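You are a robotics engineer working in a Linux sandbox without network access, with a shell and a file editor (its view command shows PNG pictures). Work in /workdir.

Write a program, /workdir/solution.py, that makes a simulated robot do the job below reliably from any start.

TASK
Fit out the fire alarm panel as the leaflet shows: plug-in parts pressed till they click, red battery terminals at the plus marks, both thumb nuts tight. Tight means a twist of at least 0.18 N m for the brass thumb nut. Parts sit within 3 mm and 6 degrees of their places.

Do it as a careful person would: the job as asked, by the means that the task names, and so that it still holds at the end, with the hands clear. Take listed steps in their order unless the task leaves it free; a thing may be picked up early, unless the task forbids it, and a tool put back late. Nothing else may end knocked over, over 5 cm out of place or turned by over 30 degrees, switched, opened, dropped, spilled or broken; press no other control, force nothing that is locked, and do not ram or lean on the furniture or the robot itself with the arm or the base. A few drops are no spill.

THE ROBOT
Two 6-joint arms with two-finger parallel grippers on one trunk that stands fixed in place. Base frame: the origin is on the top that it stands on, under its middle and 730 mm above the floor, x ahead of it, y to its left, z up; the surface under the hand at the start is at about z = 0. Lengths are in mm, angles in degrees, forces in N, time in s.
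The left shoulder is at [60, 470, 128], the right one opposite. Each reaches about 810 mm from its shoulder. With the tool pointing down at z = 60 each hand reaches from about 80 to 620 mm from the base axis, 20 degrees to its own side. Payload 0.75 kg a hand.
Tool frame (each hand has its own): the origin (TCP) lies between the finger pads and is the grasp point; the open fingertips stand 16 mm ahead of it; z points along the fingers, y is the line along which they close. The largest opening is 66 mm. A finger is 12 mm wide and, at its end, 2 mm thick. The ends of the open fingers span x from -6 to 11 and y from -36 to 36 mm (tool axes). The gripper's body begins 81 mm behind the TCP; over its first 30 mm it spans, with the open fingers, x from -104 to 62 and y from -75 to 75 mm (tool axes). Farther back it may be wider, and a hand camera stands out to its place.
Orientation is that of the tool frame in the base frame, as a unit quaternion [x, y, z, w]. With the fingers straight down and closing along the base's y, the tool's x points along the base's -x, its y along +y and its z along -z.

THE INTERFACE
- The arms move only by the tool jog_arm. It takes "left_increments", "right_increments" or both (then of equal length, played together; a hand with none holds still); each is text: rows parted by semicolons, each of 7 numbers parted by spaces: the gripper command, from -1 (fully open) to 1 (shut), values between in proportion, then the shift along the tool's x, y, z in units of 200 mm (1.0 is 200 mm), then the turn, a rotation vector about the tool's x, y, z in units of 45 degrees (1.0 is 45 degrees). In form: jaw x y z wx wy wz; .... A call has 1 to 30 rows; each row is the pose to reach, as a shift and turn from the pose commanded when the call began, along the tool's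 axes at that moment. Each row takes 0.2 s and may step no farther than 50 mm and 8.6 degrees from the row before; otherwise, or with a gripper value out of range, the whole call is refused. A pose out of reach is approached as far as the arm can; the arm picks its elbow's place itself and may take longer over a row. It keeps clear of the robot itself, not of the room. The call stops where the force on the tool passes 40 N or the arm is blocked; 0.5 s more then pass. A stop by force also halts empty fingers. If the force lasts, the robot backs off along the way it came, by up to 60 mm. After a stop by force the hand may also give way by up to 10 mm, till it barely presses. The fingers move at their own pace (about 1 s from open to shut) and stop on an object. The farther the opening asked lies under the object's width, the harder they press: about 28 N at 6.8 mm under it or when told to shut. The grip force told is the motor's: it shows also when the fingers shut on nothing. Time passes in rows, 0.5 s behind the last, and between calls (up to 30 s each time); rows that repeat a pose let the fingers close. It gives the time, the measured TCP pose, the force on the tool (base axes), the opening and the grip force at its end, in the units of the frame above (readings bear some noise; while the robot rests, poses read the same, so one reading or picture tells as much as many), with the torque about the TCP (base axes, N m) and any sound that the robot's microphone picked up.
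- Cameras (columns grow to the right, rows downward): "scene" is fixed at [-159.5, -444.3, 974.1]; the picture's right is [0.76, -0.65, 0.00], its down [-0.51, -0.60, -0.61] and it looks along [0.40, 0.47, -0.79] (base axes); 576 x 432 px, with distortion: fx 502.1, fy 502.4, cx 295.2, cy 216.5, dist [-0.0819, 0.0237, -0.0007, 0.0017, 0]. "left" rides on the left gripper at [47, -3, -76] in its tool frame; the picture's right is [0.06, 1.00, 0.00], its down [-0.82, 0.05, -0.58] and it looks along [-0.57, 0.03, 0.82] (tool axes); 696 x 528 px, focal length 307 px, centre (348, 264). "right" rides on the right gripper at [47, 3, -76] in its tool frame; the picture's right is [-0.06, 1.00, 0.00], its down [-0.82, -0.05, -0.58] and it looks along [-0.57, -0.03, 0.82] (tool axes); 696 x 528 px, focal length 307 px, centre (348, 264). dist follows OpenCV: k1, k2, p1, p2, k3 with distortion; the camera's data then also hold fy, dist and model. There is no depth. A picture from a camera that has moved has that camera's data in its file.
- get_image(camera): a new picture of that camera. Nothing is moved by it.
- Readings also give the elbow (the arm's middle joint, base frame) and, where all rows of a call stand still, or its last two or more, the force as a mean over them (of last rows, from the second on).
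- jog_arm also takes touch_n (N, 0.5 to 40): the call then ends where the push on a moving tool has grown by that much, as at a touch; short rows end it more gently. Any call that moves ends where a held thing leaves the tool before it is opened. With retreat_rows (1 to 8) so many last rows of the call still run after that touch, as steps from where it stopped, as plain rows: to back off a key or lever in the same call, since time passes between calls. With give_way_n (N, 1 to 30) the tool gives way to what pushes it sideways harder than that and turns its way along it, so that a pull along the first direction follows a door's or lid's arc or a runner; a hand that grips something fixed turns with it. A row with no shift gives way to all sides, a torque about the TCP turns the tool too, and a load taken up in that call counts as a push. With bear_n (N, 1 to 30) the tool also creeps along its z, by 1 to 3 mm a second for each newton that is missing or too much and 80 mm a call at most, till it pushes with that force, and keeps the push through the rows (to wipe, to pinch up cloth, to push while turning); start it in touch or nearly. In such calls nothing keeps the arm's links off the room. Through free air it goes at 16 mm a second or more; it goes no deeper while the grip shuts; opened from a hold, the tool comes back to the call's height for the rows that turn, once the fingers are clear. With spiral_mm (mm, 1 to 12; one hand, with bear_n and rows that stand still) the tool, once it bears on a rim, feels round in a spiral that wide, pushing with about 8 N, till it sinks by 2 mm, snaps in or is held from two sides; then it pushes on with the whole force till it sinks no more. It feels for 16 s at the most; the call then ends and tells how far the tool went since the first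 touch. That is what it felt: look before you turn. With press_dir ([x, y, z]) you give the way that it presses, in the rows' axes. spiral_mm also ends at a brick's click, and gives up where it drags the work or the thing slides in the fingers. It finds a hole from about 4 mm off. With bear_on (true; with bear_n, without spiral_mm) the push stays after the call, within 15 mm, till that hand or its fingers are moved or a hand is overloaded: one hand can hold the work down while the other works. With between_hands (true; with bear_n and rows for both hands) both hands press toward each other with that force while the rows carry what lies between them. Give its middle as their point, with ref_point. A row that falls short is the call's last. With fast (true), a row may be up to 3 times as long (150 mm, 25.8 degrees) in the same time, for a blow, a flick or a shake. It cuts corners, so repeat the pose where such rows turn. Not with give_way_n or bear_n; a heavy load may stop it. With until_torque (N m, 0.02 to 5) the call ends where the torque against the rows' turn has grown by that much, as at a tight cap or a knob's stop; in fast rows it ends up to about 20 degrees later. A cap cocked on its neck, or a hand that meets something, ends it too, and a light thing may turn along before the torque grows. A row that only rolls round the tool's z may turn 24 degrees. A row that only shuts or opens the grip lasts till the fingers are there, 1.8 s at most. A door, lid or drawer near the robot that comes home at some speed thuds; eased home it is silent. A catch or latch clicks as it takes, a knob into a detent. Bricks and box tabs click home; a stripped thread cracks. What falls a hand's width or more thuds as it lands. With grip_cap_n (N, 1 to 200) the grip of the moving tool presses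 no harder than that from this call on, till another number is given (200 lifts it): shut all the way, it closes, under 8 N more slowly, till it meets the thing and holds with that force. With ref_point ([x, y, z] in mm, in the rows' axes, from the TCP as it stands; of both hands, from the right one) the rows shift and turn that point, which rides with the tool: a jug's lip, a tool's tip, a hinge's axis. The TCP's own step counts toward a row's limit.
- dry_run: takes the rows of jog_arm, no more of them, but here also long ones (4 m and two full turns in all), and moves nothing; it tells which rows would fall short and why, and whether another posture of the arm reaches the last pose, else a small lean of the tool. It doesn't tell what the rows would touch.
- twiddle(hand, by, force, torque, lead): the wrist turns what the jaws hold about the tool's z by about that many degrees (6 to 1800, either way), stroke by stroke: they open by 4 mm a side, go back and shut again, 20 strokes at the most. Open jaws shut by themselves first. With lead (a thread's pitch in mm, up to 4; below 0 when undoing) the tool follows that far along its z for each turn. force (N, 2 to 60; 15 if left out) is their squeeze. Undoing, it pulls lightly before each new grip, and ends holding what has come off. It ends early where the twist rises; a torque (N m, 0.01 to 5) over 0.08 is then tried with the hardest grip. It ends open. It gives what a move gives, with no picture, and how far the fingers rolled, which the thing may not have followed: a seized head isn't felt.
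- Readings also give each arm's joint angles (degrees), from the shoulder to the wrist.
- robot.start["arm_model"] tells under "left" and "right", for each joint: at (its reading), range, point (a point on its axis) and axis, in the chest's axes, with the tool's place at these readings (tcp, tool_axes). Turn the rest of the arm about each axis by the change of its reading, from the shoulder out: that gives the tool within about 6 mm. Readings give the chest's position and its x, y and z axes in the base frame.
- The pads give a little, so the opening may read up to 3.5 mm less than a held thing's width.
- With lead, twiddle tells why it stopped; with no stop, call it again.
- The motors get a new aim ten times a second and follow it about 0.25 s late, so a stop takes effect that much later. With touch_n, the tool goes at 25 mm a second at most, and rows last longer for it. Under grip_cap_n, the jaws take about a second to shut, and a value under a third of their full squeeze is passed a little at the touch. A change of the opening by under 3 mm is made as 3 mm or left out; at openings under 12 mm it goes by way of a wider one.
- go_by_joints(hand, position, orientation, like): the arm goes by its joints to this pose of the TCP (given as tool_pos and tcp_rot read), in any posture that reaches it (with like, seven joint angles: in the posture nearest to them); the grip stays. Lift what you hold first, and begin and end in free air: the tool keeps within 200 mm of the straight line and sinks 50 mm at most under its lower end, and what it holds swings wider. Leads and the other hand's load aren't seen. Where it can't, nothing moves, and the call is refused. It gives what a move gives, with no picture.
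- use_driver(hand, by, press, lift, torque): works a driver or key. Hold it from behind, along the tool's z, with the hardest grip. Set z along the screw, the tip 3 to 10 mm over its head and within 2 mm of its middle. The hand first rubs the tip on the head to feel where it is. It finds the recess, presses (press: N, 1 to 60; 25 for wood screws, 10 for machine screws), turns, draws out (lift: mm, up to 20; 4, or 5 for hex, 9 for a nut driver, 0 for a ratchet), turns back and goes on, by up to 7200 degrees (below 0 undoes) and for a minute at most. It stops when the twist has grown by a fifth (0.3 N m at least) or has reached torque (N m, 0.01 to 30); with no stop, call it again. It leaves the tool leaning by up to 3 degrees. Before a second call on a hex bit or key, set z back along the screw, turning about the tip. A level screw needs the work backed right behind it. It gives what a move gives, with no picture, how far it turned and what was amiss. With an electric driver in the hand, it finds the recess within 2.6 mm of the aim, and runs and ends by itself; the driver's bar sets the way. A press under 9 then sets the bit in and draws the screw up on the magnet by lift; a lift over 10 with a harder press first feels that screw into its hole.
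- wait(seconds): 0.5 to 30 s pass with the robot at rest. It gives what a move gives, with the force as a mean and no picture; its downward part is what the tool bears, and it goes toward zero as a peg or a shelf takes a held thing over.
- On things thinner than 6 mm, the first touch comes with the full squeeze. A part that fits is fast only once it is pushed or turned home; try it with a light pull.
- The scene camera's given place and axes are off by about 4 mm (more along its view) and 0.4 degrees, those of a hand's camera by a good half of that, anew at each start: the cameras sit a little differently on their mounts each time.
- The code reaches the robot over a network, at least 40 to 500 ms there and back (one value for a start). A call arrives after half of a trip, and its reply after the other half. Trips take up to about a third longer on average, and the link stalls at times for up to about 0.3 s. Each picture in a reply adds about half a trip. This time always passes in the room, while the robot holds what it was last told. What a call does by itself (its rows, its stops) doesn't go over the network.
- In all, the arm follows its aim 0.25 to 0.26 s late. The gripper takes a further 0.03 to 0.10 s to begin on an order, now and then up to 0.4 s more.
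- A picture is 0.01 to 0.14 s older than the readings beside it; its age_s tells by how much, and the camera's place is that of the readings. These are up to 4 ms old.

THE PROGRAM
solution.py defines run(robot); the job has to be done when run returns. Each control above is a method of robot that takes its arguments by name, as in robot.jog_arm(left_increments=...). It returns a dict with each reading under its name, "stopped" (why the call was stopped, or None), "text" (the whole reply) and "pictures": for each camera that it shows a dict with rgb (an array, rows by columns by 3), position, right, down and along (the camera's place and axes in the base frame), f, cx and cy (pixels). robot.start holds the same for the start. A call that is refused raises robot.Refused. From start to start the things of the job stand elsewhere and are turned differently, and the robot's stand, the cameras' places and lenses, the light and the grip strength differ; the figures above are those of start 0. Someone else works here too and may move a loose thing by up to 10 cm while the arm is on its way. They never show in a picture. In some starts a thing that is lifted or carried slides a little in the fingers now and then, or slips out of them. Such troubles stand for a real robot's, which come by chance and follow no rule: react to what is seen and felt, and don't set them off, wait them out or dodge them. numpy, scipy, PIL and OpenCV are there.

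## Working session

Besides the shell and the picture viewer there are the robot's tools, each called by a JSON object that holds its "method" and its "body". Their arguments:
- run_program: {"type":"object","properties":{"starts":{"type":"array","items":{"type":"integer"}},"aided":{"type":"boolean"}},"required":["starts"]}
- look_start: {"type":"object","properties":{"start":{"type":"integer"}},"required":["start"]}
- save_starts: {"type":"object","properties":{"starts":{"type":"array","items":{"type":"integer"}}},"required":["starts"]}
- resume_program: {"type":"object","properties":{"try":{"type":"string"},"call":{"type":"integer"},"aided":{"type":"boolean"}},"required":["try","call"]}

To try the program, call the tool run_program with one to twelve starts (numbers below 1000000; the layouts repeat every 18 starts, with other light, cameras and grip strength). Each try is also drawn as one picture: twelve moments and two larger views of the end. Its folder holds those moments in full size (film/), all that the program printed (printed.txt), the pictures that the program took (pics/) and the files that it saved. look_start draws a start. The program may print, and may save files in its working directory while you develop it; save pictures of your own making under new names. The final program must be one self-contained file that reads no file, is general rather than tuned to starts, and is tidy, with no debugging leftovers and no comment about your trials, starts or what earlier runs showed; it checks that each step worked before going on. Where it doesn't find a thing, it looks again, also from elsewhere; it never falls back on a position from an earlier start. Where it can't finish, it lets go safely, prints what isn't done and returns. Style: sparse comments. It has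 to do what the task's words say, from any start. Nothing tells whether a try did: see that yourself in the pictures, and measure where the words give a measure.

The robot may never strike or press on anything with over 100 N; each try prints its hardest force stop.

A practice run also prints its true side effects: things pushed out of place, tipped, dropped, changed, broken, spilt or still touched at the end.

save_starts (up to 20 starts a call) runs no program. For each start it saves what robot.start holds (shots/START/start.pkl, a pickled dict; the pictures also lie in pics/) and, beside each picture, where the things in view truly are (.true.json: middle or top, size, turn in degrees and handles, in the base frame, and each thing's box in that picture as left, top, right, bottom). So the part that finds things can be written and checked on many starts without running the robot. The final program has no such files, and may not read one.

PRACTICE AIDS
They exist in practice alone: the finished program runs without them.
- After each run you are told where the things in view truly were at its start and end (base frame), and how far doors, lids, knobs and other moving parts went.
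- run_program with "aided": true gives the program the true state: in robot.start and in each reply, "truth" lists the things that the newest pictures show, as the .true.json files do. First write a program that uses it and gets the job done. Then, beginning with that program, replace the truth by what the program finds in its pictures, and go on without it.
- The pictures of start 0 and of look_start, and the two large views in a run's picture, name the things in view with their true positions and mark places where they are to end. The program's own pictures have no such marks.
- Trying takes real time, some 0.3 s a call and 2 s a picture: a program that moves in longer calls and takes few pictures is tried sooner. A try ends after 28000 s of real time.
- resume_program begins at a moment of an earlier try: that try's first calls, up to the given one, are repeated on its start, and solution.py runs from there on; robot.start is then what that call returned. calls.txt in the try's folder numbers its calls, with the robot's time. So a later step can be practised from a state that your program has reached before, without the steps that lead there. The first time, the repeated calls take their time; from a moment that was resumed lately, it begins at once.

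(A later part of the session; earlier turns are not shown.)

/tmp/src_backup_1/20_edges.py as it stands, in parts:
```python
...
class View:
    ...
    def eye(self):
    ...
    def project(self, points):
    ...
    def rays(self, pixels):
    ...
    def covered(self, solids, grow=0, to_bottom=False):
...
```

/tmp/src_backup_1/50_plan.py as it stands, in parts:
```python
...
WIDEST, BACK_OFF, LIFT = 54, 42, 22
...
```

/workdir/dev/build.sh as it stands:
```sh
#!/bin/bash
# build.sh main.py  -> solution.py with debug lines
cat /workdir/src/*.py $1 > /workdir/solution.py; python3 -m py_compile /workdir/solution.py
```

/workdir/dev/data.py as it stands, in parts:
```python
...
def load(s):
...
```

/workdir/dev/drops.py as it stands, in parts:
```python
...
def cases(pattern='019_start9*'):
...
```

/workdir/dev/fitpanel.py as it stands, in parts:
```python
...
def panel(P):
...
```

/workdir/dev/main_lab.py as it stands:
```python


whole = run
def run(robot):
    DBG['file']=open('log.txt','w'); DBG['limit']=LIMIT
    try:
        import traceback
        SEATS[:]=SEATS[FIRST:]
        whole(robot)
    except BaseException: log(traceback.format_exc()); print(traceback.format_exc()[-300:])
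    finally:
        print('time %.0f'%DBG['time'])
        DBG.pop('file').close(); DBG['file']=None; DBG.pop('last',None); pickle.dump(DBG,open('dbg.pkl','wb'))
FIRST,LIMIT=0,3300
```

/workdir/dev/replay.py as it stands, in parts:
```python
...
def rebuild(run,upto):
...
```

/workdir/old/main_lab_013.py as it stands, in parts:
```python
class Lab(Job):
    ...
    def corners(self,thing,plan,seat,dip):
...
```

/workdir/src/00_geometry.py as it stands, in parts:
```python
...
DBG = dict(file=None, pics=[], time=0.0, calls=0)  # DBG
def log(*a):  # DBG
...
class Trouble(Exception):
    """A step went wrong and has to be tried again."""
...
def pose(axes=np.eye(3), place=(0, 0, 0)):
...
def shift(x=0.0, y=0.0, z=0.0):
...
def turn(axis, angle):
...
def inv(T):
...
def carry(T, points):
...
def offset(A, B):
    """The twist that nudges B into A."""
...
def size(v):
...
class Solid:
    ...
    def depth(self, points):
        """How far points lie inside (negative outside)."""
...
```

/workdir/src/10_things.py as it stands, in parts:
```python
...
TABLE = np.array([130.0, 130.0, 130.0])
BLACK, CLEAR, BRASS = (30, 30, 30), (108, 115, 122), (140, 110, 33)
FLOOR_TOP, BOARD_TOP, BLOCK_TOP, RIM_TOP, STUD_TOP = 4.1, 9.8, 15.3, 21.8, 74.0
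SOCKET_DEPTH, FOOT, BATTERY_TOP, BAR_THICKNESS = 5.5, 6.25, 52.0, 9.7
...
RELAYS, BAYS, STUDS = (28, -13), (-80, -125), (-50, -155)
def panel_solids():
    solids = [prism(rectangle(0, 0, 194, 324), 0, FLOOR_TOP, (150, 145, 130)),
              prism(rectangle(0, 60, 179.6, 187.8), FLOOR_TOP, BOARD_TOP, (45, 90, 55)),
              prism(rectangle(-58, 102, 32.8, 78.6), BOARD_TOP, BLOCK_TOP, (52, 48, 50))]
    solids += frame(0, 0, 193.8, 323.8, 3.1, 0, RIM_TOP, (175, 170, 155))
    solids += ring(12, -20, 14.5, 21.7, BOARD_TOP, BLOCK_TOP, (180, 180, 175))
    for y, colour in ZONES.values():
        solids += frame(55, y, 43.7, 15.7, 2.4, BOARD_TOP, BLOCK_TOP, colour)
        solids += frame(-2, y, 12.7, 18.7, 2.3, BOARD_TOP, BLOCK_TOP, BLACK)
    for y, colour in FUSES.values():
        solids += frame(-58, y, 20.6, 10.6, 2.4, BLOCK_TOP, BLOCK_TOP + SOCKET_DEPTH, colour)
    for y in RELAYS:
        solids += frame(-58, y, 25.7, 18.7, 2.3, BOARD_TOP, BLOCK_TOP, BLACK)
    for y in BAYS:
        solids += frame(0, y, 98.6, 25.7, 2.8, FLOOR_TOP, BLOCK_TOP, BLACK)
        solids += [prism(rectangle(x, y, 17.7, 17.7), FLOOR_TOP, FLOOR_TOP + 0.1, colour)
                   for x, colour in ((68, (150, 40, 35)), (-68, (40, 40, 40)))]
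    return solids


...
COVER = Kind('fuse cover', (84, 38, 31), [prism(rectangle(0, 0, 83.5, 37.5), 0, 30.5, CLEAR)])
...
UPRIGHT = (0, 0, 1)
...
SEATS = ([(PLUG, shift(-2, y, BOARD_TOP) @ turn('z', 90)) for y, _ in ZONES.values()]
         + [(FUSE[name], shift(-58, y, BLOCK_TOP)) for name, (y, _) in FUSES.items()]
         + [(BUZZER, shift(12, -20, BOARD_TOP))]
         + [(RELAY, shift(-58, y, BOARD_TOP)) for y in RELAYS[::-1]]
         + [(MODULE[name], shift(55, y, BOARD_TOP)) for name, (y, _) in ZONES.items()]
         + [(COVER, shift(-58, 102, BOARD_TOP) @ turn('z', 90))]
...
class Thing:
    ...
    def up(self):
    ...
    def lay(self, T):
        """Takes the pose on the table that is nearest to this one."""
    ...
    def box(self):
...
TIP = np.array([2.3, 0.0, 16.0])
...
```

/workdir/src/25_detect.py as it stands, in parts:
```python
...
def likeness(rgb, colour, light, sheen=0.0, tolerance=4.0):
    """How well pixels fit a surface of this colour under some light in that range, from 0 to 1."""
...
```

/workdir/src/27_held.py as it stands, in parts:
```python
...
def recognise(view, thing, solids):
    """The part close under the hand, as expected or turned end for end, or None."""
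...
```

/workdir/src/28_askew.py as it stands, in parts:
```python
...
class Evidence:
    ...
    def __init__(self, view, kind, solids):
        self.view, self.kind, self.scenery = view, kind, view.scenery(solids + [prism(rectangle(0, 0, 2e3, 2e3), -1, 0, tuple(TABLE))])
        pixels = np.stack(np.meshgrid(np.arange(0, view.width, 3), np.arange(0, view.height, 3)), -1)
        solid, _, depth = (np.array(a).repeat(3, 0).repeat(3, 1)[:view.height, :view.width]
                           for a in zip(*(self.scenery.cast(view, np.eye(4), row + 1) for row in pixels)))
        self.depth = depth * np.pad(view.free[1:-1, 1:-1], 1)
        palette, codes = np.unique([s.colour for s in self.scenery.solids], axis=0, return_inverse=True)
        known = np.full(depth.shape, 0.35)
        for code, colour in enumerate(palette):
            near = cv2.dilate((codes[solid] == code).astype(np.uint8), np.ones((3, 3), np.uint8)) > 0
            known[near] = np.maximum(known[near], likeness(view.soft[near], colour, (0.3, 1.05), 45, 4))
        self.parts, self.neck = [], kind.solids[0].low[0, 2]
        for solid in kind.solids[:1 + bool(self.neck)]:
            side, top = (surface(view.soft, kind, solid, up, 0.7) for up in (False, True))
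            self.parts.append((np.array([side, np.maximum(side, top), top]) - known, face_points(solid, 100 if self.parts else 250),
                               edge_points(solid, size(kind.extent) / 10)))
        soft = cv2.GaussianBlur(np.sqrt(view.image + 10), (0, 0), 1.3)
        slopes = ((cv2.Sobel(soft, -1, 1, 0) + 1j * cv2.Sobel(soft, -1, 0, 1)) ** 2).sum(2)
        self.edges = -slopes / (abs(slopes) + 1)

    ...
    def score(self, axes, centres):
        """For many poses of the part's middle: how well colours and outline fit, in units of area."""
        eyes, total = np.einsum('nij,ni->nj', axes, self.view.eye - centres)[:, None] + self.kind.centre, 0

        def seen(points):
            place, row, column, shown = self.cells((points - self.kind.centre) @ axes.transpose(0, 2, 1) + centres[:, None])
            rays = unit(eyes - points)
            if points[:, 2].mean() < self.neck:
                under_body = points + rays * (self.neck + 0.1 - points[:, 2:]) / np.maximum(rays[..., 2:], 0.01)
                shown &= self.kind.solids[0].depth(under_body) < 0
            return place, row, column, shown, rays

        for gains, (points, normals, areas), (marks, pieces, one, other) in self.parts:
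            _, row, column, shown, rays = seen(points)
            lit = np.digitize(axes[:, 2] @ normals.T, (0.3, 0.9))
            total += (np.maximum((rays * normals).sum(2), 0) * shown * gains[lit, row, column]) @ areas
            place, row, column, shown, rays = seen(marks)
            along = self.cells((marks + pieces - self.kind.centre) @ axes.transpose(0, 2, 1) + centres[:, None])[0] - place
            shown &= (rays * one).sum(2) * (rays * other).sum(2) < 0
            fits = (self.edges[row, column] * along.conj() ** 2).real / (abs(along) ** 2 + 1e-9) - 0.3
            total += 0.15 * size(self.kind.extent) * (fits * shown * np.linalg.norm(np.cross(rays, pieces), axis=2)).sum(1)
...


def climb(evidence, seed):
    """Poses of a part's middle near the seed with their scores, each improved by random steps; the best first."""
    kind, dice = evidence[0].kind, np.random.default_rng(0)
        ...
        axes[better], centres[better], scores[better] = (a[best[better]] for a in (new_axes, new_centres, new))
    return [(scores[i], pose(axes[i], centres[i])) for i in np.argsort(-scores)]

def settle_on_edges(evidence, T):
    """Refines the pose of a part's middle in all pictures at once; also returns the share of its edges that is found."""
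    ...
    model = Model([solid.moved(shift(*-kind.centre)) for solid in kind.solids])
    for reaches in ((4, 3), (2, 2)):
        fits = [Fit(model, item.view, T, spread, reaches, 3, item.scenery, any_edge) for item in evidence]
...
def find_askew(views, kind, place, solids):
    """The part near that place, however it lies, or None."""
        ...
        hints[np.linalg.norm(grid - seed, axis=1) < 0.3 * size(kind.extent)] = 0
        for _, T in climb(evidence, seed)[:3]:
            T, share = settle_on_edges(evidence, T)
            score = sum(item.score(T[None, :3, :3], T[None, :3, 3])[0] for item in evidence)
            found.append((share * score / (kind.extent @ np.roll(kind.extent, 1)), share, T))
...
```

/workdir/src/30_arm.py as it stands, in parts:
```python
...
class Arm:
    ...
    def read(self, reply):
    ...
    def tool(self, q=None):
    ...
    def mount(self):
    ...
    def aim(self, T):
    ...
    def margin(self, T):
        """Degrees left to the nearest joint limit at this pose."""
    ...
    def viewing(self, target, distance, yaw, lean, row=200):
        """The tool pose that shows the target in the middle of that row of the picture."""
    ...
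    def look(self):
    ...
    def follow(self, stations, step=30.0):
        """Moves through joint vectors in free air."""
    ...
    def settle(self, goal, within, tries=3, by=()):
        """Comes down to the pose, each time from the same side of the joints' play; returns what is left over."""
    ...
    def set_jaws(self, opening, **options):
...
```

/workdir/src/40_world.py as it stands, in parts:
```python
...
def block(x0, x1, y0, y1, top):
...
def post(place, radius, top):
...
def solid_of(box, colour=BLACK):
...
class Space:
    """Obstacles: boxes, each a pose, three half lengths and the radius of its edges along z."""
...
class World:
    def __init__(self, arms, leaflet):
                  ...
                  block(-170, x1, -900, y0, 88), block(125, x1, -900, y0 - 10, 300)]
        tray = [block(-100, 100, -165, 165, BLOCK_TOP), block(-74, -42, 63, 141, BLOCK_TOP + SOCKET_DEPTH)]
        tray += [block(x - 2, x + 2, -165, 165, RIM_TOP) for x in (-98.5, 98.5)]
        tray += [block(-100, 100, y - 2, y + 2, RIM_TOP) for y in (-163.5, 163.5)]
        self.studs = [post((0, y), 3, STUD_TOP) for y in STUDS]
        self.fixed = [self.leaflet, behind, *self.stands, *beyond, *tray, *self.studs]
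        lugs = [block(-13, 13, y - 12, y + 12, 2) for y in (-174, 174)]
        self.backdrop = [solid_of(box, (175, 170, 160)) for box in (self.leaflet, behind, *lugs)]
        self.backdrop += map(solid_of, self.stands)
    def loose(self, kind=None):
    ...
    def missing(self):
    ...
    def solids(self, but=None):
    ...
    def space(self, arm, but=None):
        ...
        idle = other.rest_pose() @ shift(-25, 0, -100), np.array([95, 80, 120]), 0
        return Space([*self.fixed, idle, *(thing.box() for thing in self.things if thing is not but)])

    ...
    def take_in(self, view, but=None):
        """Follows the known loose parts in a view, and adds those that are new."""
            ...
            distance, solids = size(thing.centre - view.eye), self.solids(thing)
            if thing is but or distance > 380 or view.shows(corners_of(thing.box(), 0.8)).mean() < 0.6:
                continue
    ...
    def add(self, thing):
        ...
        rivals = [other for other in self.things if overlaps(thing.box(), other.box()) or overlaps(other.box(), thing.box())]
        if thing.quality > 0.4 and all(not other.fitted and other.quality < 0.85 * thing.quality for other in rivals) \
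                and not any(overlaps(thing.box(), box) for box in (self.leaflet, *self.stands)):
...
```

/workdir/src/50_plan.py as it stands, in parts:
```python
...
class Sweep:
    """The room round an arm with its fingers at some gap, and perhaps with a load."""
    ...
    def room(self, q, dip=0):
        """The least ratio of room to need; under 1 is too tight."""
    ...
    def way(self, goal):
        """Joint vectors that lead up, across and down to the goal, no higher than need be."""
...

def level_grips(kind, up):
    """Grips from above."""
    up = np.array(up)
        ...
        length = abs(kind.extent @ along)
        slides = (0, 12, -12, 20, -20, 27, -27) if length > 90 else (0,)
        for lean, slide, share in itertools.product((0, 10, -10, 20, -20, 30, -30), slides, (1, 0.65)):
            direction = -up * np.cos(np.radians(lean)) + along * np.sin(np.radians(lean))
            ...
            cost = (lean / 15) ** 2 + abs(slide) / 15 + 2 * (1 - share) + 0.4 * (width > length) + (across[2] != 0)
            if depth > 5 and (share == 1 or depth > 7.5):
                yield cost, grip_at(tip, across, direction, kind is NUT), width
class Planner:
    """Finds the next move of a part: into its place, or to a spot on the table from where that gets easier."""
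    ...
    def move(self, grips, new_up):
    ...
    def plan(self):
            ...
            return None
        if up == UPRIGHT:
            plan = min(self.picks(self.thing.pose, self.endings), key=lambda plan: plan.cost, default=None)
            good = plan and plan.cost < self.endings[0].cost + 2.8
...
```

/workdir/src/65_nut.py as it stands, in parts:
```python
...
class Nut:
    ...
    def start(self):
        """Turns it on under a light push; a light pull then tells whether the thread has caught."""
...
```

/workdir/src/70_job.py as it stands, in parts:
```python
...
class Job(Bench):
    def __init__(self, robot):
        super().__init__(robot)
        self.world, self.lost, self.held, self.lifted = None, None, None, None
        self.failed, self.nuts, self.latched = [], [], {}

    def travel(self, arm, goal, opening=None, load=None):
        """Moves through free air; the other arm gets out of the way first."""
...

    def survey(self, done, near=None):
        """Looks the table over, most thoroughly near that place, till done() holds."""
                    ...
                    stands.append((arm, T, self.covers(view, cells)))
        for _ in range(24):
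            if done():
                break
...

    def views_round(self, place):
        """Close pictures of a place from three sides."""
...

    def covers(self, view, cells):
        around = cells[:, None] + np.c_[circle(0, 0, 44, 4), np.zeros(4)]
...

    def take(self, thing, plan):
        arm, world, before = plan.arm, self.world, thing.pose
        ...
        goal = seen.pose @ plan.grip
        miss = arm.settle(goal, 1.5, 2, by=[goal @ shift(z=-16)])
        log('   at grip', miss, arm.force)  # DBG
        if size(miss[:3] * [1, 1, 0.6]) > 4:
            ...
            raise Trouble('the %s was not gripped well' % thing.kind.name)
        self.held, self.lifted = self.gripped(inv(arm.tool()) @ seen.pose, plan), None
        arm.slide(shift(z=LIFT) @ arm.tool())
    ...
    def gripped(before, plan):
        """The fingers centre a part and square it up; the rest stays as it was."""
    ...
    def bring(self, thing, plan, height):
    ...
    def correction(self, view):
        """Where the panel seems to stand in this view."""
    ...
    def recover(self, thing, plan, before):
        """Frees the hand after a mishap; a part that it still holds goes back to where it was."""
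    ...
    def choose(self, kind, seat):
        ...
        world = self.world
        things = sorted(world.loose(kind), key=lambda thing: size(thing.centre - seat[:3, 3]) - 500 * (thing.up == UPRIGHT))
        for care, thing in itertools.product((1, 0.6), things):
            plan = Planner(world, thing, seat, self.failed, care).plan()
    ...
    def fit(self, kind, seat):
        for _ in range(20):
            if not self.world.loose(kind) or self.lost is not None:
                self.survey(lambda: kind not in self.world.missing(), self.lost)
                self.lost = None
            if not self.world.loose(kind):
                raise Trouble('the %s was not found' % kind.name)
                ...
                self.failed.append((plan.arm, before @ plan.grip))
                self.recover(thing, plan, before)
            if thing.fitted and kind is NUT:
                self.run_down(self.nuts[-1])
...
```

```bash
cd /workdir && python3 - <<'E'
def sub(p,a,b,n=1):
    s=open(p).read(); assert s.count(a)>=1,(p,a); assert n==0 or s.count(a)==n,(p,a,s.count(a)); open(p,'w').write(s.replace(a,b))
p='src/40_world.py'
sub(p,"""        tray = [block(-100, 100, -165, 165, BLOCK_TOP), block(-74, -42, 63, 141, BLOCK_TOP + SOCKET_DEPTH)]
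        tray += [block(x - 2, x + 2, -165, 165, RIM_TOP) for x in (-98.5, 98.5)]
        tray += [block(-100, 100, y - 2, y + 2, RIM_TOP) for y in (-163.5, 163.5)]
        self.studs = [post((0, y), 3, STUD_TOP) for y in STUDS]
        self.fixed = [self.leaflet, behind, *self.stands, *beyond, *tray, *self.studs]
""","""        tray = [block(-100, 100, -165, 165, BLOCK_TOP), block(-74, -42, 63, 141, BLOCK_TOP + SOCKET_DEPTH)]
        tray += [block(x - 2, x + 2, -165, 165, RIM_TOP) for x in (-98.5, 98.5)]
        tray += [block(-100, 100, y - 2, y + 2, RIM_TOP) for y in (-163.5, 163.5)]
        around = [self.leaflet, behind, *self.stands, *beyond, *(post((0, y), 3, STUD_TOP) for y in STUDS)]
        spans = [(solid.corners.min(0), solid.corners.max(0)) for solid in self.panel]
        self.fixed, self.detailed = around + tray, around + [block(a[0], b[0], a[1], b[1], b[2]) for a, b in spans]
""")
sub(p,"""        return Space([*self.fixed, idle, *(thing.box()""","""        fixed = self.detailed if but and but.askew else self.fixed
        return Space([*fixed, idle, *(thing.box()""")
sub(p,"if thing is but or distance > 380","if thing is but or thing.askew or distance > 380")
sub(p,"all(not other.fitted and other.quality","all(not other.fitted and not other.askew and other.quality")
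p='src/50_plan.py'
sub(p,'''def level_grips(kind, up):
    """Grips from above."""''','''def level_grips(kind, up, cramped=False):
    """Grips from above; where the room is cramped, also shallow ones and such off the middle."""''')
sub(p,"""if length > 90 else (0,)
        for lean, slide, share in itertools.product((0, 10, -10, 20, -20, 30, -30), slides, (1, 0.65)):""",
"""if length > 90 else (0, length / 5, -length / 5)[:1 + 2 * cramped]
        for lean, slide, share in itertools.product((0, 10, -10, 20, -20, 30, -30), slides, (1, 0.65, 0.45)[:2 + cramped]):""")
sub(p,"if depth > 5 and (share == 1 or depth > 7.5):","if depth > (5 if share == 1 or cramped and not (kind.round and up[1]) else 7.5):")
sub(p,"""        if up == UPRIGHT:
            plan = min(""","""        if self.thing.askew:
            return self.move(list(level_grips(kind, up, True)), up)
        if up == UPRIGHT:
            plan = min(""")
p='src/70_job.py'
sub(p,"""        self.world, self.lost, self.held, self.lifted = None, None, None, None
        self.failed, self.nuts, self.latched = [], [], {}
""","""        self.world, self.held, self.lifted = None, None, None
        self.failed, self.nuts, self.latched, self.lost = [], [], {}, {}
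""")
sub(p,"def survey(self, done, near=None):","def survey(self, done, near=None, pictures=24):")
sub(p,"for _ in range(24):\n            if done","for _ in range(pictures):\n            if done")
s=open(p).read(); old=s[s.index("    def views_round"):s.index("    def covers")]
new='''    def views_round(self, place, distance):
        """Pictures of a place from three sides."""
        stands, views = {}, []
        for arm in self.arms:
            sweep = Sweep(arm, self.world.space(arm), 66, extra=10)
            poses = [arm.viewing(place, distance, yaw, lean, 160) for yaw in range(0, 360, 30) for lean in (-25, -12, 0)]
            stands[arm] = [T for T in poses if T[2, 3] > 90 and arm.margin(T) > 3 and sweep.room(arm.aim(T)) > 1.3]
        arm = max(self.arms, key=lambda arm: len(stands[arm]) - size(arm.tool()[:3, 3] - place) / 100)
        for _ in range(min(3, len(stands[arm]))):
            self.travel(arm, max(stands[arm], key=lambda T: -size(arm.aim(T) - arm.q) / 8 + min(
                (size((T @ arm.mount())[:3, 3] - view.eye) for view in views), default=0)), 66)
            views.append(arm.look())
            views[-1].camera = inv(self.correction(views[-1])) @ views[-1].camera
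            DBG['pics'][-1]['final'] = views[-1].camera  # DBG
        return views

    def look_askew(self, kind, place):
        """Looks for a fallen part that doesn't lie flat on the table: first from afar, then closely."""
        world, thing = self.world, None
        for distance in (250, 180 + kind.extent[0] / 2, 200 + kind.extent[0] / 2):
            try:
                views = self.views_round(place, distance)
            except Trouble as trouble:
                print(trouble)
                views = []
            world.things = [other for other in world.things if other is not thing]
            before, thing = thing, find_askew(views, kind, place, world.solids())
            if not thing:
                return
            world.things.append(thing)
            if before and thing.quality > 0.7 and size(thing.centre - place) < 40:
                return
            place = thing.centre
        world.things.remove(thing)

    def look_for(self, kind):
        def found():
            return kind not in self.world.missing()

        near = self.lost.pop(kind, None)
        if near is not None:
            self.survey(found, near, 3)
            if not found():
                self.look_askew(kind, near + [0, 0, 15])
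        self.survey(found, near)
        for y in (80, -80):
            if not found():
                self.look_askew(kind, np.array([0, y, 15.0]))

    def forget(self, thing, place):
        """The part has to be looked for again, first near that place."""
        self.world.things = [other for other in self.world.things if other is not thing]
        self.lost[thing.kind] = place * [1, 1, 0]

'''
s=s.replace(old,new)
old=s[s.index("    def take(self"):s.index("        miss = arm.settle(goal, 1.5, 2, by=[goal @ shift(z=-16)])\n        log('   at grip'")]
new='''    def pinpoint(self, view, thing, plan):
        """The pose of the part under the hand, if it is still there and the fingers have room."""
        world, before, centre = self.world, thing.pose, thing.centre
        seen = recognise(view, thing, world.solids(thing))
        log('   hover', view.index, seen and '%.2f' % seen.quality, seen and offset(seen.pose, before))  # DBG
        if seen:
            thing.lay(seen.pose)
        else:
            self.forget(thing, centre)
        world.take_in(view, thing)
        if not seen or size(seen.centre - centre) > 7 or size(offset(seen.pose, before)[3:]) > 45:
            raise Trouble('the %s is not where it was' % thing.kind.name)
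        if Sweep(plan.arm, world.space(plan.arm, thing), plan.opening).room(plan.arm.aim(thing.pose @ plan.grip)) < 0.3:
            raise Trouble('there is no room for the fingers at the %s' % thing.kind.name)
        return seen.pose

    def take(self, thing, plan):
        arm = plan.arm
        self.travel(arm, thing.pose @ plan.grip @ shift(z=-BACK_OFF), plan.opening)
        view = arm.look()
        seen = self.correction(view) @ thing.pose if thing.askew else self.pinpoint(view, thing, plan)
        goal = seen @ plan.grip
'''
s=s.replace(old,new)
s=s.replace("self.gripped(inv(arm.tool()) @ seen.pose, plan)","self.gripped(inv(arm.tool()) @ seen, plan)")
s=s.replace("""        things = sorted(world.loose(kind), key=lambda thing: size(thing.centre - seat[:3, 3]) - 500 * (thing.up == UPRIGHT))
""","""        for care, thing in itertools.product((1, 0.6, 0.3), (thing for thing in world.things if thing.askew)):
            plan = Planner(world, thing, seat if thing.kind is kind else dict(SEATS)[thing.kind], self.failed, care).plan()
            if plan:
                return thing, plan
        things = sorted(world.loose(kind), key=lambda thing: size(thing.centre - seat[:3, 3]) - 500 * (thing.up == UPRIGHT))
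""")
s=s.replace("""            if not self.world.loose(kind) or self.lost is not None:
                self.survey(lambda: kind not in self.world.missing(), self.lost)
                self.lost = None
""","""            for lost in list(self.lost) or [kind] * (not self.world.loose(kind)):
                self.look_for(lost)
""")
s=s.replace("""                self.recover(thing, plan, before)
""","""                self.recover(thing, plan, plan.goal if thing.askew else before)
                if thing.askew and thing in self.world.things:
                    self.forget(thing, thing.centre)
""")
open(p,'w').write(s)
E
grep -n "studs" src/*.py; sleep 200; cut -c1-110 /tmp/ask.txt
```

```text
 0 buzzer             ok right 0.99 share 0.80 area 0.00 err [ 2.04 -1.32  0.42] tilt 179/180 fit-moved [0. 0.
 1 thumb nut          ok right 1.00 share 0.96 area 0.00 err None tilt 179/None fit-moved [0. 0.] 29.3s
 2 relay              ok right 1.32 share 0.96 area 0.00 err [ 1.59 -1.43  0.58] tilt 90/90 fit-moved [0. 0.] 
 3 yellow zone module ok right 2.09 share 0.98 area 0.00 err [ 2.4  -1.69  0.65] tilt 90/90 fit-moved [0. 0.] 
 4 green zone module  -- right 0.19 share 0.57 area 0.00 err [-2.32 -5.26 -9.31] tilt 88/90 fit-moved [0. 0.] 
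 5 fuse cover         -- right 0.00 share 0.00 area 0.00 err None tilt 5/None fit-moved [0. 0.] 16.5s
 6 buzzer             ok right 0.79 share 0.84 area 0.00 err [ 3.62 -6.92 -0.25] tilt 92/91 fit-moved [0. 0.] 
 7 orange fuse        ok right 1.61 share 0.95 area 0.00 err [ 4.5  -7.36  1.06] tilt 61/59 fit-moved [0. 0.] 
 8 red zone module    ok right 1.12 share 0.88 area 0.00 err [ 3.32 -6.14 -0.33] tilt 86/85 fit-moved [0. 0.] 
 9 blue zone module   ok right 1.78 share 0.93 area 0.00 err [ 3.4  -7.39  0.44] tilt 91/90 fit-moved [0. 0.] 
10 yellow zone module ok right 2.06 share 0.96 area 0.00 err [ 2.93 -7.31  0.14] tilt 91/91 fit-moved [0. 0.] 
11 fuse cover         -- right 0.00 share 0.00 area 0.00 err None tilt 137/None fit-moved [0. 0.] 12.3s
12 terminal plug      ok right 0.60 share 0.89 area 0.00 err [ 0.57 -2.23 -0.31] tilt 180/180 fit-moved [0. 0.
13 orange fuse        ok right 1.72 share 0.95 area 0.00 err [ 0.31 -1.94  0.67] tilt 92/90 fit-moved [0. 0.] 
14 brown fuse         ok right 1.42 share 0.94 area 0.00 err [ 0.35 -1.38  0.84] tilt 78/78 fit-moved [0. 0.] 
15 purple fuse        ok right 1.55 share 0.84 area 0.00 err [ 0.93 -1.83  0.4 ] tilt 144/145 fit-moved [0. 0.
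16 thumb nut          ok right 0.84 share 0.68 area 0.00 err None tilt 153/None fit-moved [0. 0.] 31.1s
17 battery            ok right 0.27 share 0.56 area 0.00 err [ 18.35  -6.35 -22.54] tilt 120/180 fit-moved [0.
18 terminal plug      ok right 0.77 share 0.95 area 0.00 err [-3.62  0.59  0.18] tilt 90/90 fit-moved [0. 0.] 
19 buzzer             ok right 0.46 share 0.91 area 0.00 err [-4.71  1.46 -0.15] tilt 76/74 fit-moved [0. 0.] 
20 purple fuse        ok right 1.57 share 0.96 area 0.00 err [-3.29  0.75  0.73] tilt 93/90 fit-moved [0. 0.] 
21 thumb nut          ok right 0.71 share 0.65 area 0.00 err None tilt 155/None fit-moved [0. 0.] 28.4s
22 green zone module  ok right 0.86 share 0.98 area 0.00 err [-3.62  1.   -0.12] tilt 90/90 fit-moved [0. 0.] 
23 red zone module    ok right 1.92 share 0.95 area 0.00 err [-3.73  1.37  0.72] tilt 90/90 fit-moved [0. 0.] 
24 brown fuse         ok right 0.91 share 0.84 area 0.00 err [-3.1   1.01 -1.77] tilt 91/90 fit-moved [0. 0.] 
25 purple fuse        ok right 1.44 share 0.94 area 0.00 err [-3.48  1.31 -1.7 ] tilt 65/63 fit-moved [0. 0.] 
26 relay              ok right 1.75 share 0.98 area 0.00 err [-4.27  0.75 -1.74] tilt 90/90 fit-moved [0. 0.] 
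27 red zone module    ok right 1.20 share 0.90 area 0.00 err [-3.45  1.29 -0.7 ] tilt 37/37 fit-moved [0. 0.] 
28 green zone module  ok right 0.42 share 0.78 area 0.00 err [130.89 -19.87  26.73] tilt 11/91 fit-moved [0. 0
29 clamp bar          ok right 3.21 share 0.88 area 0.00 err [-2.45  0.99 -1.29] tilt 7/174 fit-moved [0. 0.] 
30 terminal plug      ok right 0.90 share 0.88 area 0.00 err [6.03 2.65 0.52] tilt 101/100 fit-moved [0. 0.] 2
31 buzzer             ok right 0.74 share 0.94 area 0.00 err [5.56 3.13 0.27] tilt 116/116 fit-moved [0. 0.] 3
32 orange fuse        ok right 0.85 share 0.96 area 0.00 err [ 4.25  4.7  -0.97] tilt 91/90 fit-moved [0. 0.] 
33 thumb nut          ok right 0.72 share 0.58 area 0.00 err None tilt 143/None fit-moved [0. 0.] 35.8s
34 relay              ok right 1.70 share 0.98 area 0.00 err [6.46 3.24 0.11] tilt 59/59 fit-moved [0. 0.] 25.
35 red zone module    ok right 1.77 share 0.95 area 0.00 err [ 5.22  2.51 -0.03] tilt 90/89 fit-moved [0. 0.] 
36 terminal plug      ok right 1.06 share 0.88 area 0.00 err [ 0.28 -5.71 -1.24] tilt 91/90 fit-moved [0. 0.] 
37 brown fuse         ok right 1.30 share 0.90 area 0.00 err [ 1.12 -4.63 -0.85] tilt 94/90 fit-moved [0. 0.] 
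38 yellow zone module ok right 1.15 share 0.88 area 0.00 err [ 2.03 -5.54 -1.33] tilt 166/167 fit-moved [0. 0.
39 red zone module    ok right 1.36 share 0.90 area 0.00 err [ 0.09 -4.66 -0.2 ] tilt 91/90 fit-moved [0. 0.] 
40 fuse cover         -- right 0.11 share 0.70 area 0.00 err None tilt 115/None fit-moved [0. 0.] 12.4s
41 battery            ok right 0.77 share 0.86 area 0.00 err [-2.17 -6.29 -1.3 ] tilt 91/92 fit-moved [0. 0.] 
42 purple fuse        ok right 0.99 share 0.92 area 0.00 err [-7.01  0.04 -0.08] tilt 90/90 fit-moved [0. 0.] 
43 thumb nut          ok right 0.42 share 0.39 area 0.00 err None tilt 143/None fit-moved [0. 0.] 31.2s
44 relay              ok right 1.75 share 0.98 area 0.00 err [-6.22  0.97  0.06] tilt 75/75 fit-moved [0. 0.] 
45 blue zone module   ok right 1.91 share 0.96 area 0.00 err [-5.72  0.77 -0.46] tilt 91/90 fit-moved [0. 0.] 
46 fuse cover         ok right 0.67 share 0.91 area 0.00 err None tilt 17/None fit-moved [0. 0.] 17.0s
47 terminal plug      ok right 0.67 share 0.89 area 0.00 err [ 6.6  -3.77 -0.77] tilt 63/63 fit-moved [0. 0.] 
48 purple fuse        ok right 1.06 share 0.99 area 0.00 err [ 7.88 -3.07 -1.44] tilt 91/90 fit-moved [0. 0.] 
49 relay              ok right 1.59 share 0.96 area 0.00 err [ 7.22 -3.52 -0.79] tilt 90/90 fit-moved [0. 0.] 
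50 green zone module  ok right 1.24 share 0.95 area 0.00 err [ 5.71 -2.81 -1.02] tilt 96/95 fit-moved [0. 0.] 
51 fuse cover         -- right 0.06 share 0.71 area 0.00 err None tilt 92/None fit-moved [0. 0.] 12.7s
52 battery            ok right 0.53 share 0.84 area 0.00 err [ 3.31 -3.47 -1.16] tilt 88/90 fit-moved [0. 0.] 
53 buzzer             ok right 0.67 share 0.84 area 0.00 err None tilt 93/None fit-moved [0. 0.] 32.8s
54 purple fuse        ok right 1.59 share 0.93 area 0.00 err [ 1.77 -1.84 -0.2 ] tilt 51/50 fit-moved [0. 0.] 
55 thumb nut          ok right 0.55 share 0.64 area 0.00 err None tilt 104/None fit-moved [0. 0.] 30.3s
56 relay              ok right 1.67 share 0.98 area 0.00 err [ 2.24 -2.11 -0.77] tilt 90/90 fit-moved [0. 0.] 
57 battery            ok right 1.17 share 0.92 area 0.00 err [ 0.68 -3.88 -0.26] tilt 94/86 fit-moved [0. 0.] 
58 clamp bar          ok right 3.00 share 0.88 area 0.00 err [-2.03 -1.66 -0.17] tilt 0/1 fit-moved [0. 0.] 12

real	11m20.460s
user	22m11.586s
sys	0m6.805s
```

```bash
cd /workdir && cat > /tmp/g.py <<'E'
import sys; sys.path.insert(0,'/workdir/dev')
from drops import *
C=list(cases()); col=np.array([45,90,55.]); hue=col-col.mean(); ims=[]
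for n in (4,28,22,50,47,18):
    c=C[n]; j,w,D=rebuild(c['run'],c['time']+.1)
    for i in c['idx']:
        v=vw(c['D']['pics'][i],'final'); lit=(v.soft-v.soft.mean(2,keepdims=True))@hue/(hue@hue)
        board=v.covered([w.panel[1]])&~v.covered(w.panel[2:],2)&v.free; u=v.project(c['centre']+[0,0,8]).astype(int)
        print(n,np.percentile(lit[board],[10,50,75]),np.percentile(v.soft.mean(2)[board],[10,50,90]),'part',lit[u[1],u[0]] if 0<=u[1]<528 else None,v.soft[u[1],u[0]] if 0<=u[1]<528 else None)
E
python3 /tmp/g.py
```

```text
4 [0.   0.24 0.41] [ 32.64  56.06 123.31] part 0.8205576768561975 [44.5  81.16 51.86]
4 [0.11 0.32 0.42] [31.44 60.2  90.84] part 0.9967439452214026 [38.33 83.4  49.  ]
4 [0.01 0.38 0.54] [35.76 59.8  91.71] part 1.1084347682212714 [38.79 89.07 51.16]
28 [0.   0.28 0.39] [34.77 52.   85.47] part 1.010863073548274 [36.47 82.52 48.38]
28 [0.01 0.32 0.42] [30.06 50.59 86.11] part 1.0486941095608384 [33.84 81.45 45.67]
28 [-0.45  0.32  0.44] [27.33 53.34 88.44] part 1.0700646300814043 [35.26 83.63 46.65]
22 [0.14 0.46 0.66] [ 42.56  69.44 100.39] part 1.536045199721607 [ 67.78 136.35  81.38]
22 [0.16 0.39 0.57] [48.99 62.86 77.29] part 1.5594743244683564 [ 55.74 125.7   70.64]
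22 [0.22 0.37 0.43] [44.16 70.26 98.24] part None None
50 [0.16 0.48 0.69] [29.72 47.7  62.81] part 0.9805659792316491 [30.43 75.17 42.22]
50 [0.2  0.34 0.56] [36.82 54.53 70.56] part 1.0361803766506819 [ 56.68 103.11  66.41]
50 [0.05 0.38 0.49] [31.17 52.85 90.34] part 1.0166078595972772 [ 65.48 110.42  73.07]
47 [0.28 0.44 0.53] [34.87 60.54 94.32] part 1.0216467330704873 [53.37 98.48 60.82]
47 [0.17 0.31 0.41] [42.86 55.79 81.41] part 0.9910251389688519 [44.53 89.11 54.4 ]
47 [0.22 0.36 0.48] [33.81 63.58 79.38] part 1.0736616732469244 [49.19 97.21 58.96]
18 [0.24 0.41 0.51] [37.73 54.95 72.87] part 0.9067600591858821 [56.02 96.15 62.93]
18 [0.2  0.33 0.41] [36.39 53.57 67.81] part 0.6198478129372668 [37.21 64.48 41.42]
18 [0.19 0.33 0.39] [42.51 51.98 66.79] part 0.8228969517038829 [50.61 86.9  56.49]
```

```bash
cd /workdir && cat > /tmp/sub.py <<'E'
def sub(p,a,b,n=1):
    s=open(p).read(); assert s.count(a)>=1,(p,a); assert n==0 or s.count(a)==n,(p,a,s.count(a)); open(p,'w').write(s.replace(a,b))
E
cp /tmp/sub.py dev/sub.py; python3 - <<'E'
import sys; sys.path.insert(0,'dev')
from sub import sub
sub('src/10_things.py',"BLACK, CLEAR, BRASS = (30, 30, 30), (108, 115, 122), (140, 110, 33)","BLACK, CLEAR, BRASS, BOARD, PAPER = (30, 30, 30), (108, 115, 122), (140, 110, 33), (45, 90, 55), (175, 170, 160)")
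sub('src/10_things.py',"BOARD_TOP, (45, 90, 55)),","BOARD_TOP, BOARD),")
sub('src/40_world.py',"solid_of(box, (175, 170, 160))","solid_of(box, PAPER)")
p='src/28_askew.py'
sub(p,"""        for code, colour in enumerate(palette):
            near = cv2.dilate((codes[solid] == code).astype(np.uint8), np.ones((3, 3), np.uint8)) > 0
            known[near] = np.maximum(known[near], likeness(view.soft[near], colour, (0.3, 1.05), 45, 4))
""","""        for code, colour in enumerate(map(tuple, palette)):
            near = cv2.dilate((codes[solid] == code).astype(np.uint8), np.ones((3, 3), np.uint8)) > 0
            light = (0.2, 0.6) if colour == BOARD else (0.3, 1.05)
            known[near] = np.maximum(known[near], colour == PAPER or likeness(view.soft[near], colour, light, 50, 4))
""")
sub(p,"""        def seen(points):""","""        def seen(points, lower):""")
sub(p,"""            if points[:, 2].mean() < self.neck:
                under_body = points + rays * (self.neck + 0.1 - points[:, 2:]) / np.maximum(rays[..., 2:], 0.01)
                shown &= self.kind.solids[0].depth(under_body) < 0
""","""            if self.neck:
                reach = (self.neck + (0.1 if lower else -2) - points[:, 2:]) / (rays[..., 2:] + 1e-9)
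                shown &= self.kind.solids[1 - lower].depth(points + rays * np.maximum(reach, 0)) < 0
""")
sub(p,"for gains, (points, normals, areas), (marks, pieces, one, other) in self.parts:","for lower, (gains, (points, normals, areas), (marks, pieces, one, other)) in enumerate(self.parts):")
sub(p,"seen(points)\n","seen(points, lower)\n")
sub(p,"seen(marks)","seen(marks, lower)")
E
dev/build.sh dev/main_lab.py; export OMP_NUM_THREADS=1 OPENBLAS_NUM_THREADS=1; time python3 dev/t_askew.py 0 1 4 16 18 21 22 28 33 43 47 55 12 15 38 19 36 30| cut -c1-110
```

```text
 0 buzzer             ok right 0.70 share 0.79 area 0.00 err [ 2.03 -1.32  0.48] tilt 179/180 fit-moved [0. 0.
 1 thumb nut          ok right 0.86 share 0.97 area 0.00 err None tilt 179/None fit-moved [0. 0.] 41.8s
 4 green zone module  ok right 1.63 share 0.96 area 0.00 err [ 1.84 -1.23  0.46] tilt 91/90 fit-moved [0. 0.] 
16 thumb nut          ok right 0.79 share 0.70 area 0.00 err None tilt 153/None fit-moved [0. 0.] 41.6s
18 terminal plug      ok right 0.90 share 0.95 area 0.00 err [-3.62  0.59  0.17] tilt 90/90 fit-moved [0. 0.] 
21 thumb nut          ok right 0.69 share 0.65 area 0.00 err None tilt 155/None fit-moved [0. 0.] 41.0s
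22 green zone module  ok right 0.92 share 0.98 area 0.00 err [-3.62  1.   -0.12] tilt 90/90 fit-moved [0. 0.] 
28 green zone module  ok right 1.52 share 0.96 area 0.00 err [-3.45  0.16 -1.39] tilt 91/91 fit-moved [0. 0.] 
33 thumb nut          ok right 0.65 share 0.58 area 0.00 err None tilt 145/None fit-moved [0. 0.] 38.4s
43 thumb nut          ok right 0.87 share 0.92 area 0.00 err None tilt 21/None fit-moved [0. 0.] 41.1s
47 terminal plug      ok right 1.00 share 0.89 area 0.00 err [ 6.57 -3.78 -0.8 ] tilt 63/63 fit-moved [0. 0.] 
55 thumb nut          ok right 0.50 share 0.67 area 0.00 err None tilt 89/None fit-moved [0. 0.] 39.3s
12 terminal plug      ok right 0.81 share 0.89 area 0.00 err [ 0.57 -2.23 -0.32] tilt 180/180 fit-moved [0. 0.
15 purple fuse        ok right 1.31 share 0.84 area 0.00 err [ 0.93 -1.83  0.4 ] tilt 144/145 fit-moved [0. 0.
38 yellow zone module ok right 1.12 share 0.88 area 0.00 err [ 2.03 -5.54 -1.33] tilt 166/167 fit-moved [0. 0.
19 buzzer             ok right 0.46 share 0.92 area 0.00 err [-4.57  1.47  0.27] tilt 75/74 fit-moved [0. 0.] 
36 terminal plug      ok right 1.06 share 0.88 area 0.00 err [ 0.27 -5.66 -1.22] tilt 91/90 fit-moved [0. 0.] 
30 terminal plug      ok right 0.85 share 0.88 area 0.00 err [6.03 2.68 0.51] tilt 101/100 fit-moved [0. 0.] 2
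real	5m7.382s
user	9m25.042s
sys	0m25.139s
```

View /tmp/m0.png

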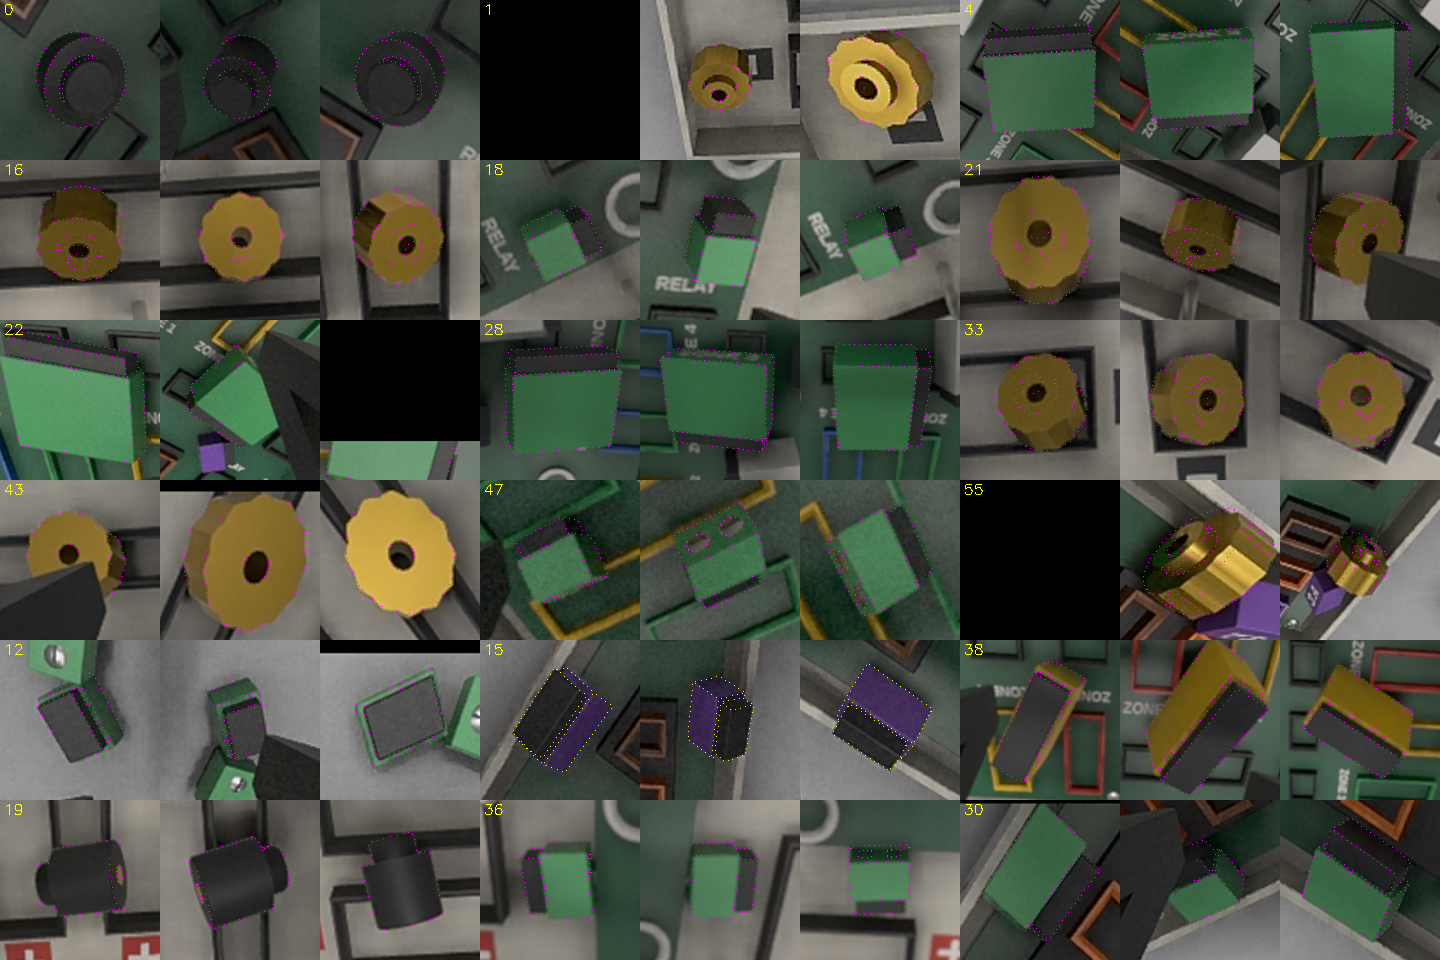

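```bash
cd /workdir && python3 - <<'E'
import sys; sys.path.insert(0,'dev')
from sub import sub
p='src/28_askew.py'
sub(p,"""        for _, T in climb(evidence, seed)[:3]:
            T, share = settle_on_edges(evidence, T)
""","""        for T, flip in itertools.product(climb(evidence, seed)[:2], (np.eye(4), shift(z=evidence[0].neck) @ turn('x', 180))):
            T, share = settle_on_edges(evidence, T @ flip)
""")
sub(p,"""near the seed with their scores, each""","""near the seed, each""")
sub(p,"return [(scores[i], pose(axes[i], centres[i])) for i in np.argsort(-scores)]","return [pose(axes[i], centres[i]) for i in np.argsort(-scores)]")
E
cat > dev/main_toss.py <<'E'


def rig(robot):
    dice = np.random.default_rng(int(abs(robot.start['left_tool_pos'][0] * 1000 + robot.start['right_tool_pos'][1] * 10)))
    chosen = set(dice.choice([i for i in range(len(SEATS)) if SEATS[i][0] is not COVER], 4, replace=False)); bring = Job.bring
    def tossing(job, thing, plan, height):
        n = sum(t.fitted for t in job.world.things); arm = plan.arm
        if not plan.final or n not in chosen: return bring(job, thing, plan, height)
        chosen.discard(n); thing.pose = arm.tool() @ job.held
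        path = Sweep(arm, job.world.space(arm, thing), arm.gap, Thing(thing.kind, job.held).box(), 5).way(shift(z=height + 25) @ plan.goal @ inv(job.held))
        over = [i for i, q in enumerate(path) if (np.abs(arm.tool(q)[:2, 3]) < [115, 180]).all()]
        i = max(int(dice.choice(over[:max(len(over) // 2, 1)])), 1)
        arm.follow(path[:i]); arm.opening = plan.width + 14; arm.follow(path[i:i + 1]); arm.set_jaws(0)
        log('TOSSED', thing.kind.name, arm.tool()[:3, 3])
        raise Trouble('tossed')
    Job.bring = tossing


whole = run
def run(robot):
    DBG['file']=open('log.txt','w'); DBG['limit']=4000
    try:
        import traceback
        rig(robot)
        whole(robot)
    except BaseException: log(traceback.format_exc()); print(traceback.format_exc()[-300:])
    finally:
        print('time %.0f'%DBG['time'])
        DBG.pop('file').close(); DBG['file']=None; DBG.pop('last',None); DBG.pop('askew',None); pickle.dump(DBG,open('dbg.pkl','wb'))
E
sed -i "s/DBG.pop('last',None);/DBG.pop('last',None); DBG.pop('askew',None);/" dev/main_lab.py
dev/build.sh dev/main_lab.py; export OMP_NUM_THREADS=1 OPENBLAS_NUM_THREADS=1
cat > dev/t_askplan.py <<'E'
# can the planner take the askew parts?  poses from t_askew
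import sys,time; sys.path.insert(0,'/workdir/dev')
from drops import *
from multiprocessing import Pool
C=list(cases()); P=pickle.load(open('/tmp/askew.pkl','rb'))
def one(n):
    c=C[n]; j,w,D=rebuild(c['run'],c['time']+.1); t=Thing(c['kind'],P[n]); t.askew=True; w.things.append(t); t0=time.time()
    for care in (1,.6,.3):
        plan=Planner(w,t,dict(SEATS)[t.kind],(),care).plan()
        if plan: break
    if not plan: return '%2d %s NONE %s %s'%(n,t.kind.name,t.centre,t.pose[2,:3])
    G=t.pose@plan.grip
    return '%2d %-18s care %.1f cost %.1f %s w%d o%d tip z %.1f lean %.0f %.0fs'%(n,t.kind.name,care,plan.cost,plan.arm.side,plan.width,plan.opening,carry(G,TIP)[2],np.degrees(np.arccos(-G[2,2])),time.time()-t0)
with Pool(2) as p: print('\n'.join(p.map(one,list(P),1)))
E
time python3 dev/t_askew.py 16 21 33 55 7 20 27 34 57 29 6 30 36 | cut -c1-100; time python3 dev/t_askplan.py
```

```text
16 thumb nut          ok right 1.09 share 0.95 area 0.00 err None tilt 27/None fit-moved [0. 0.] 43.
21 thumb nut          ok right 0.93 share 0.91 area 0.00 err None tilt 25/None fit-moved [0. 0.] 43.
33 thumb nut          ok right 0.58 share 0.52 area 0.00 err None tilt 30/None fit-moved [0. 0.] 44.
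55 thumb nut          ok right 0.50 share 0.67 area 0.00 err None tilt 89/None fit-moved [0. 0.] 41.
 7 orange fuse        ok right 1.62 share 0.95 area 0.00 err [ 4.49 -7.34  1.01] tilt 61/59 fit-move
20 purple fuse        ok right 1.52 share 0.97 area 0.00 err [-3.32  0.78  0.73] tilt 92/90 fit-move
27 red zone module    ok right 1.21 share 0.90 area 0.00 err [-3.44  1.3  -0.69] tilt 37/37 fit-move
34 relay              ok right 1.68 share 0.98 area 0.00 err [6.46 3.24 0.11] tilt 59/59 fit-moved [
57 battery            ok right 0.67 share 0.64 area 0.00 err [ 1.32 -4.71 -2.81] tilt 94/86 fit-move
29 clamp bar          ok right 3.29 share 0.93 area 0.00 err [-3.58  0.68 -1.49] tilt 174/174 fit-mo
 6 buzzer             ok right 0.80 share 0.86 area 0.00 err [ 3.64 -6.95 -0.46] tilt 92/91 fit-move
30 terminal plug      ok right 0.85 share 0.88 area 0.00 err [6.03 2.68 0.51] tilt 101/100 fit-moved
36 terminal plug      ok right 1.06 share 0.88 area 0.00 err [ 0.27 -5.66 -1.22] tilt 91/90 fit-move
16 thumb nut          care 1.0 cost 7.0 right w26 o40 tip z 17.9 lean 3 2s
21 thumb nut          care 1.0 cost 1.8 right w26 o40 tip z 17.0 lean 25 10s
33 thumb nut          care 1.0 cost 3.3 right w26 o40 tip z 22.2 lean 40 2s
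55 thumb nut          care 1.0 cost 3.2 left w18 o32 tip z 20.8 lean 1 3s
 7 orange fuse        care 1.0 cost 7.4 left w23 o31 tip z 22.4 lean 18 1s
20 purple fuse        care 1.0 cost 3.6 left w21 o29 tip z 12.6 lean 3 3s
27 red zone module    care 1.0 cost 1.4 left w18 o32 tip z 38.5 lean 37 2s
34 relay              care 1.0 cost 1.1 left w28 o42 tip z 27.5 lean 31 4s
57 battery            care 1.0 cost 3.4 right w52 o66 tip z 26.8 lean 4 8s
29 clamp bar          care 1.0 cost 1.8 right w18 o32 tip z 24.5 lean 6 3s
 6 buzzer             care 1.0 cost 2.9 right w22 o36 tip z 17.6 lean 2 5s
30 terminal plug      care 1.0 cost 1.4 left w21 o35 tip z 13.9 lean 11 2s
36 terminal plug      care 1.0 cost 4.9 left w21 o29 tip z 13.5 lean 1 2s
real	3m58.499s
user	6m53.831s
sys	0m15.725s

real	0m26.569s
user	0m43.476s
sys	0m0.234s
```

```bash
cd /workdir && sed -i 's/for reaches in ((4, 3), (2, 2)):/for reaches in ((7, 5), (4, 3), (3, 2), (2, 2)):/' src/28_askew.py && dev/build.sh dev/main_lab.py && export OMP_NUM_THREADS=1 OPENBLAS_NUM_THREADS=1 && python3 dev/t_askew.py 33 57 55 0 17 52| cut -c1-100; python3 dev/t_smoke.py 9 | tail -2; dev/build.sh dev/main_toss.py; cp -r src old/src_020
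```

```text
33 thumb nut          ok right 0.58 share 0.51 area 0.00 err None tilt 30/None fit-moved [0. 0.] 49.
57 battery            ok right 1.20 share 0.93 area 0.00 err [ 0.69 -3.88 -0.26] tilt 94/86 fit-move
55 thumb nut          ok right 0.57 share 0.84 area 0.00 err None tilt 78/None fit-moved [0. 0.] 48.
 0 buzzer             ok right 0.71 share 0.80 area 0.00 err [ 2.04 -1.32  0.46] tilt 179/180 fit-mo
17 battery            ok right 0.68 share 0.95 area 0.00 err [ 0.94 -1.82  2.21] tilt 180/180 fit-mo
52 battery            ok right 0.59 share 0.89 area 0.00 err [ 3.5  -3.29 -1.46] tilt 90/90 fit-move
Thumb nut tightened with 0.30 N m.
529.1999999999998 275
```

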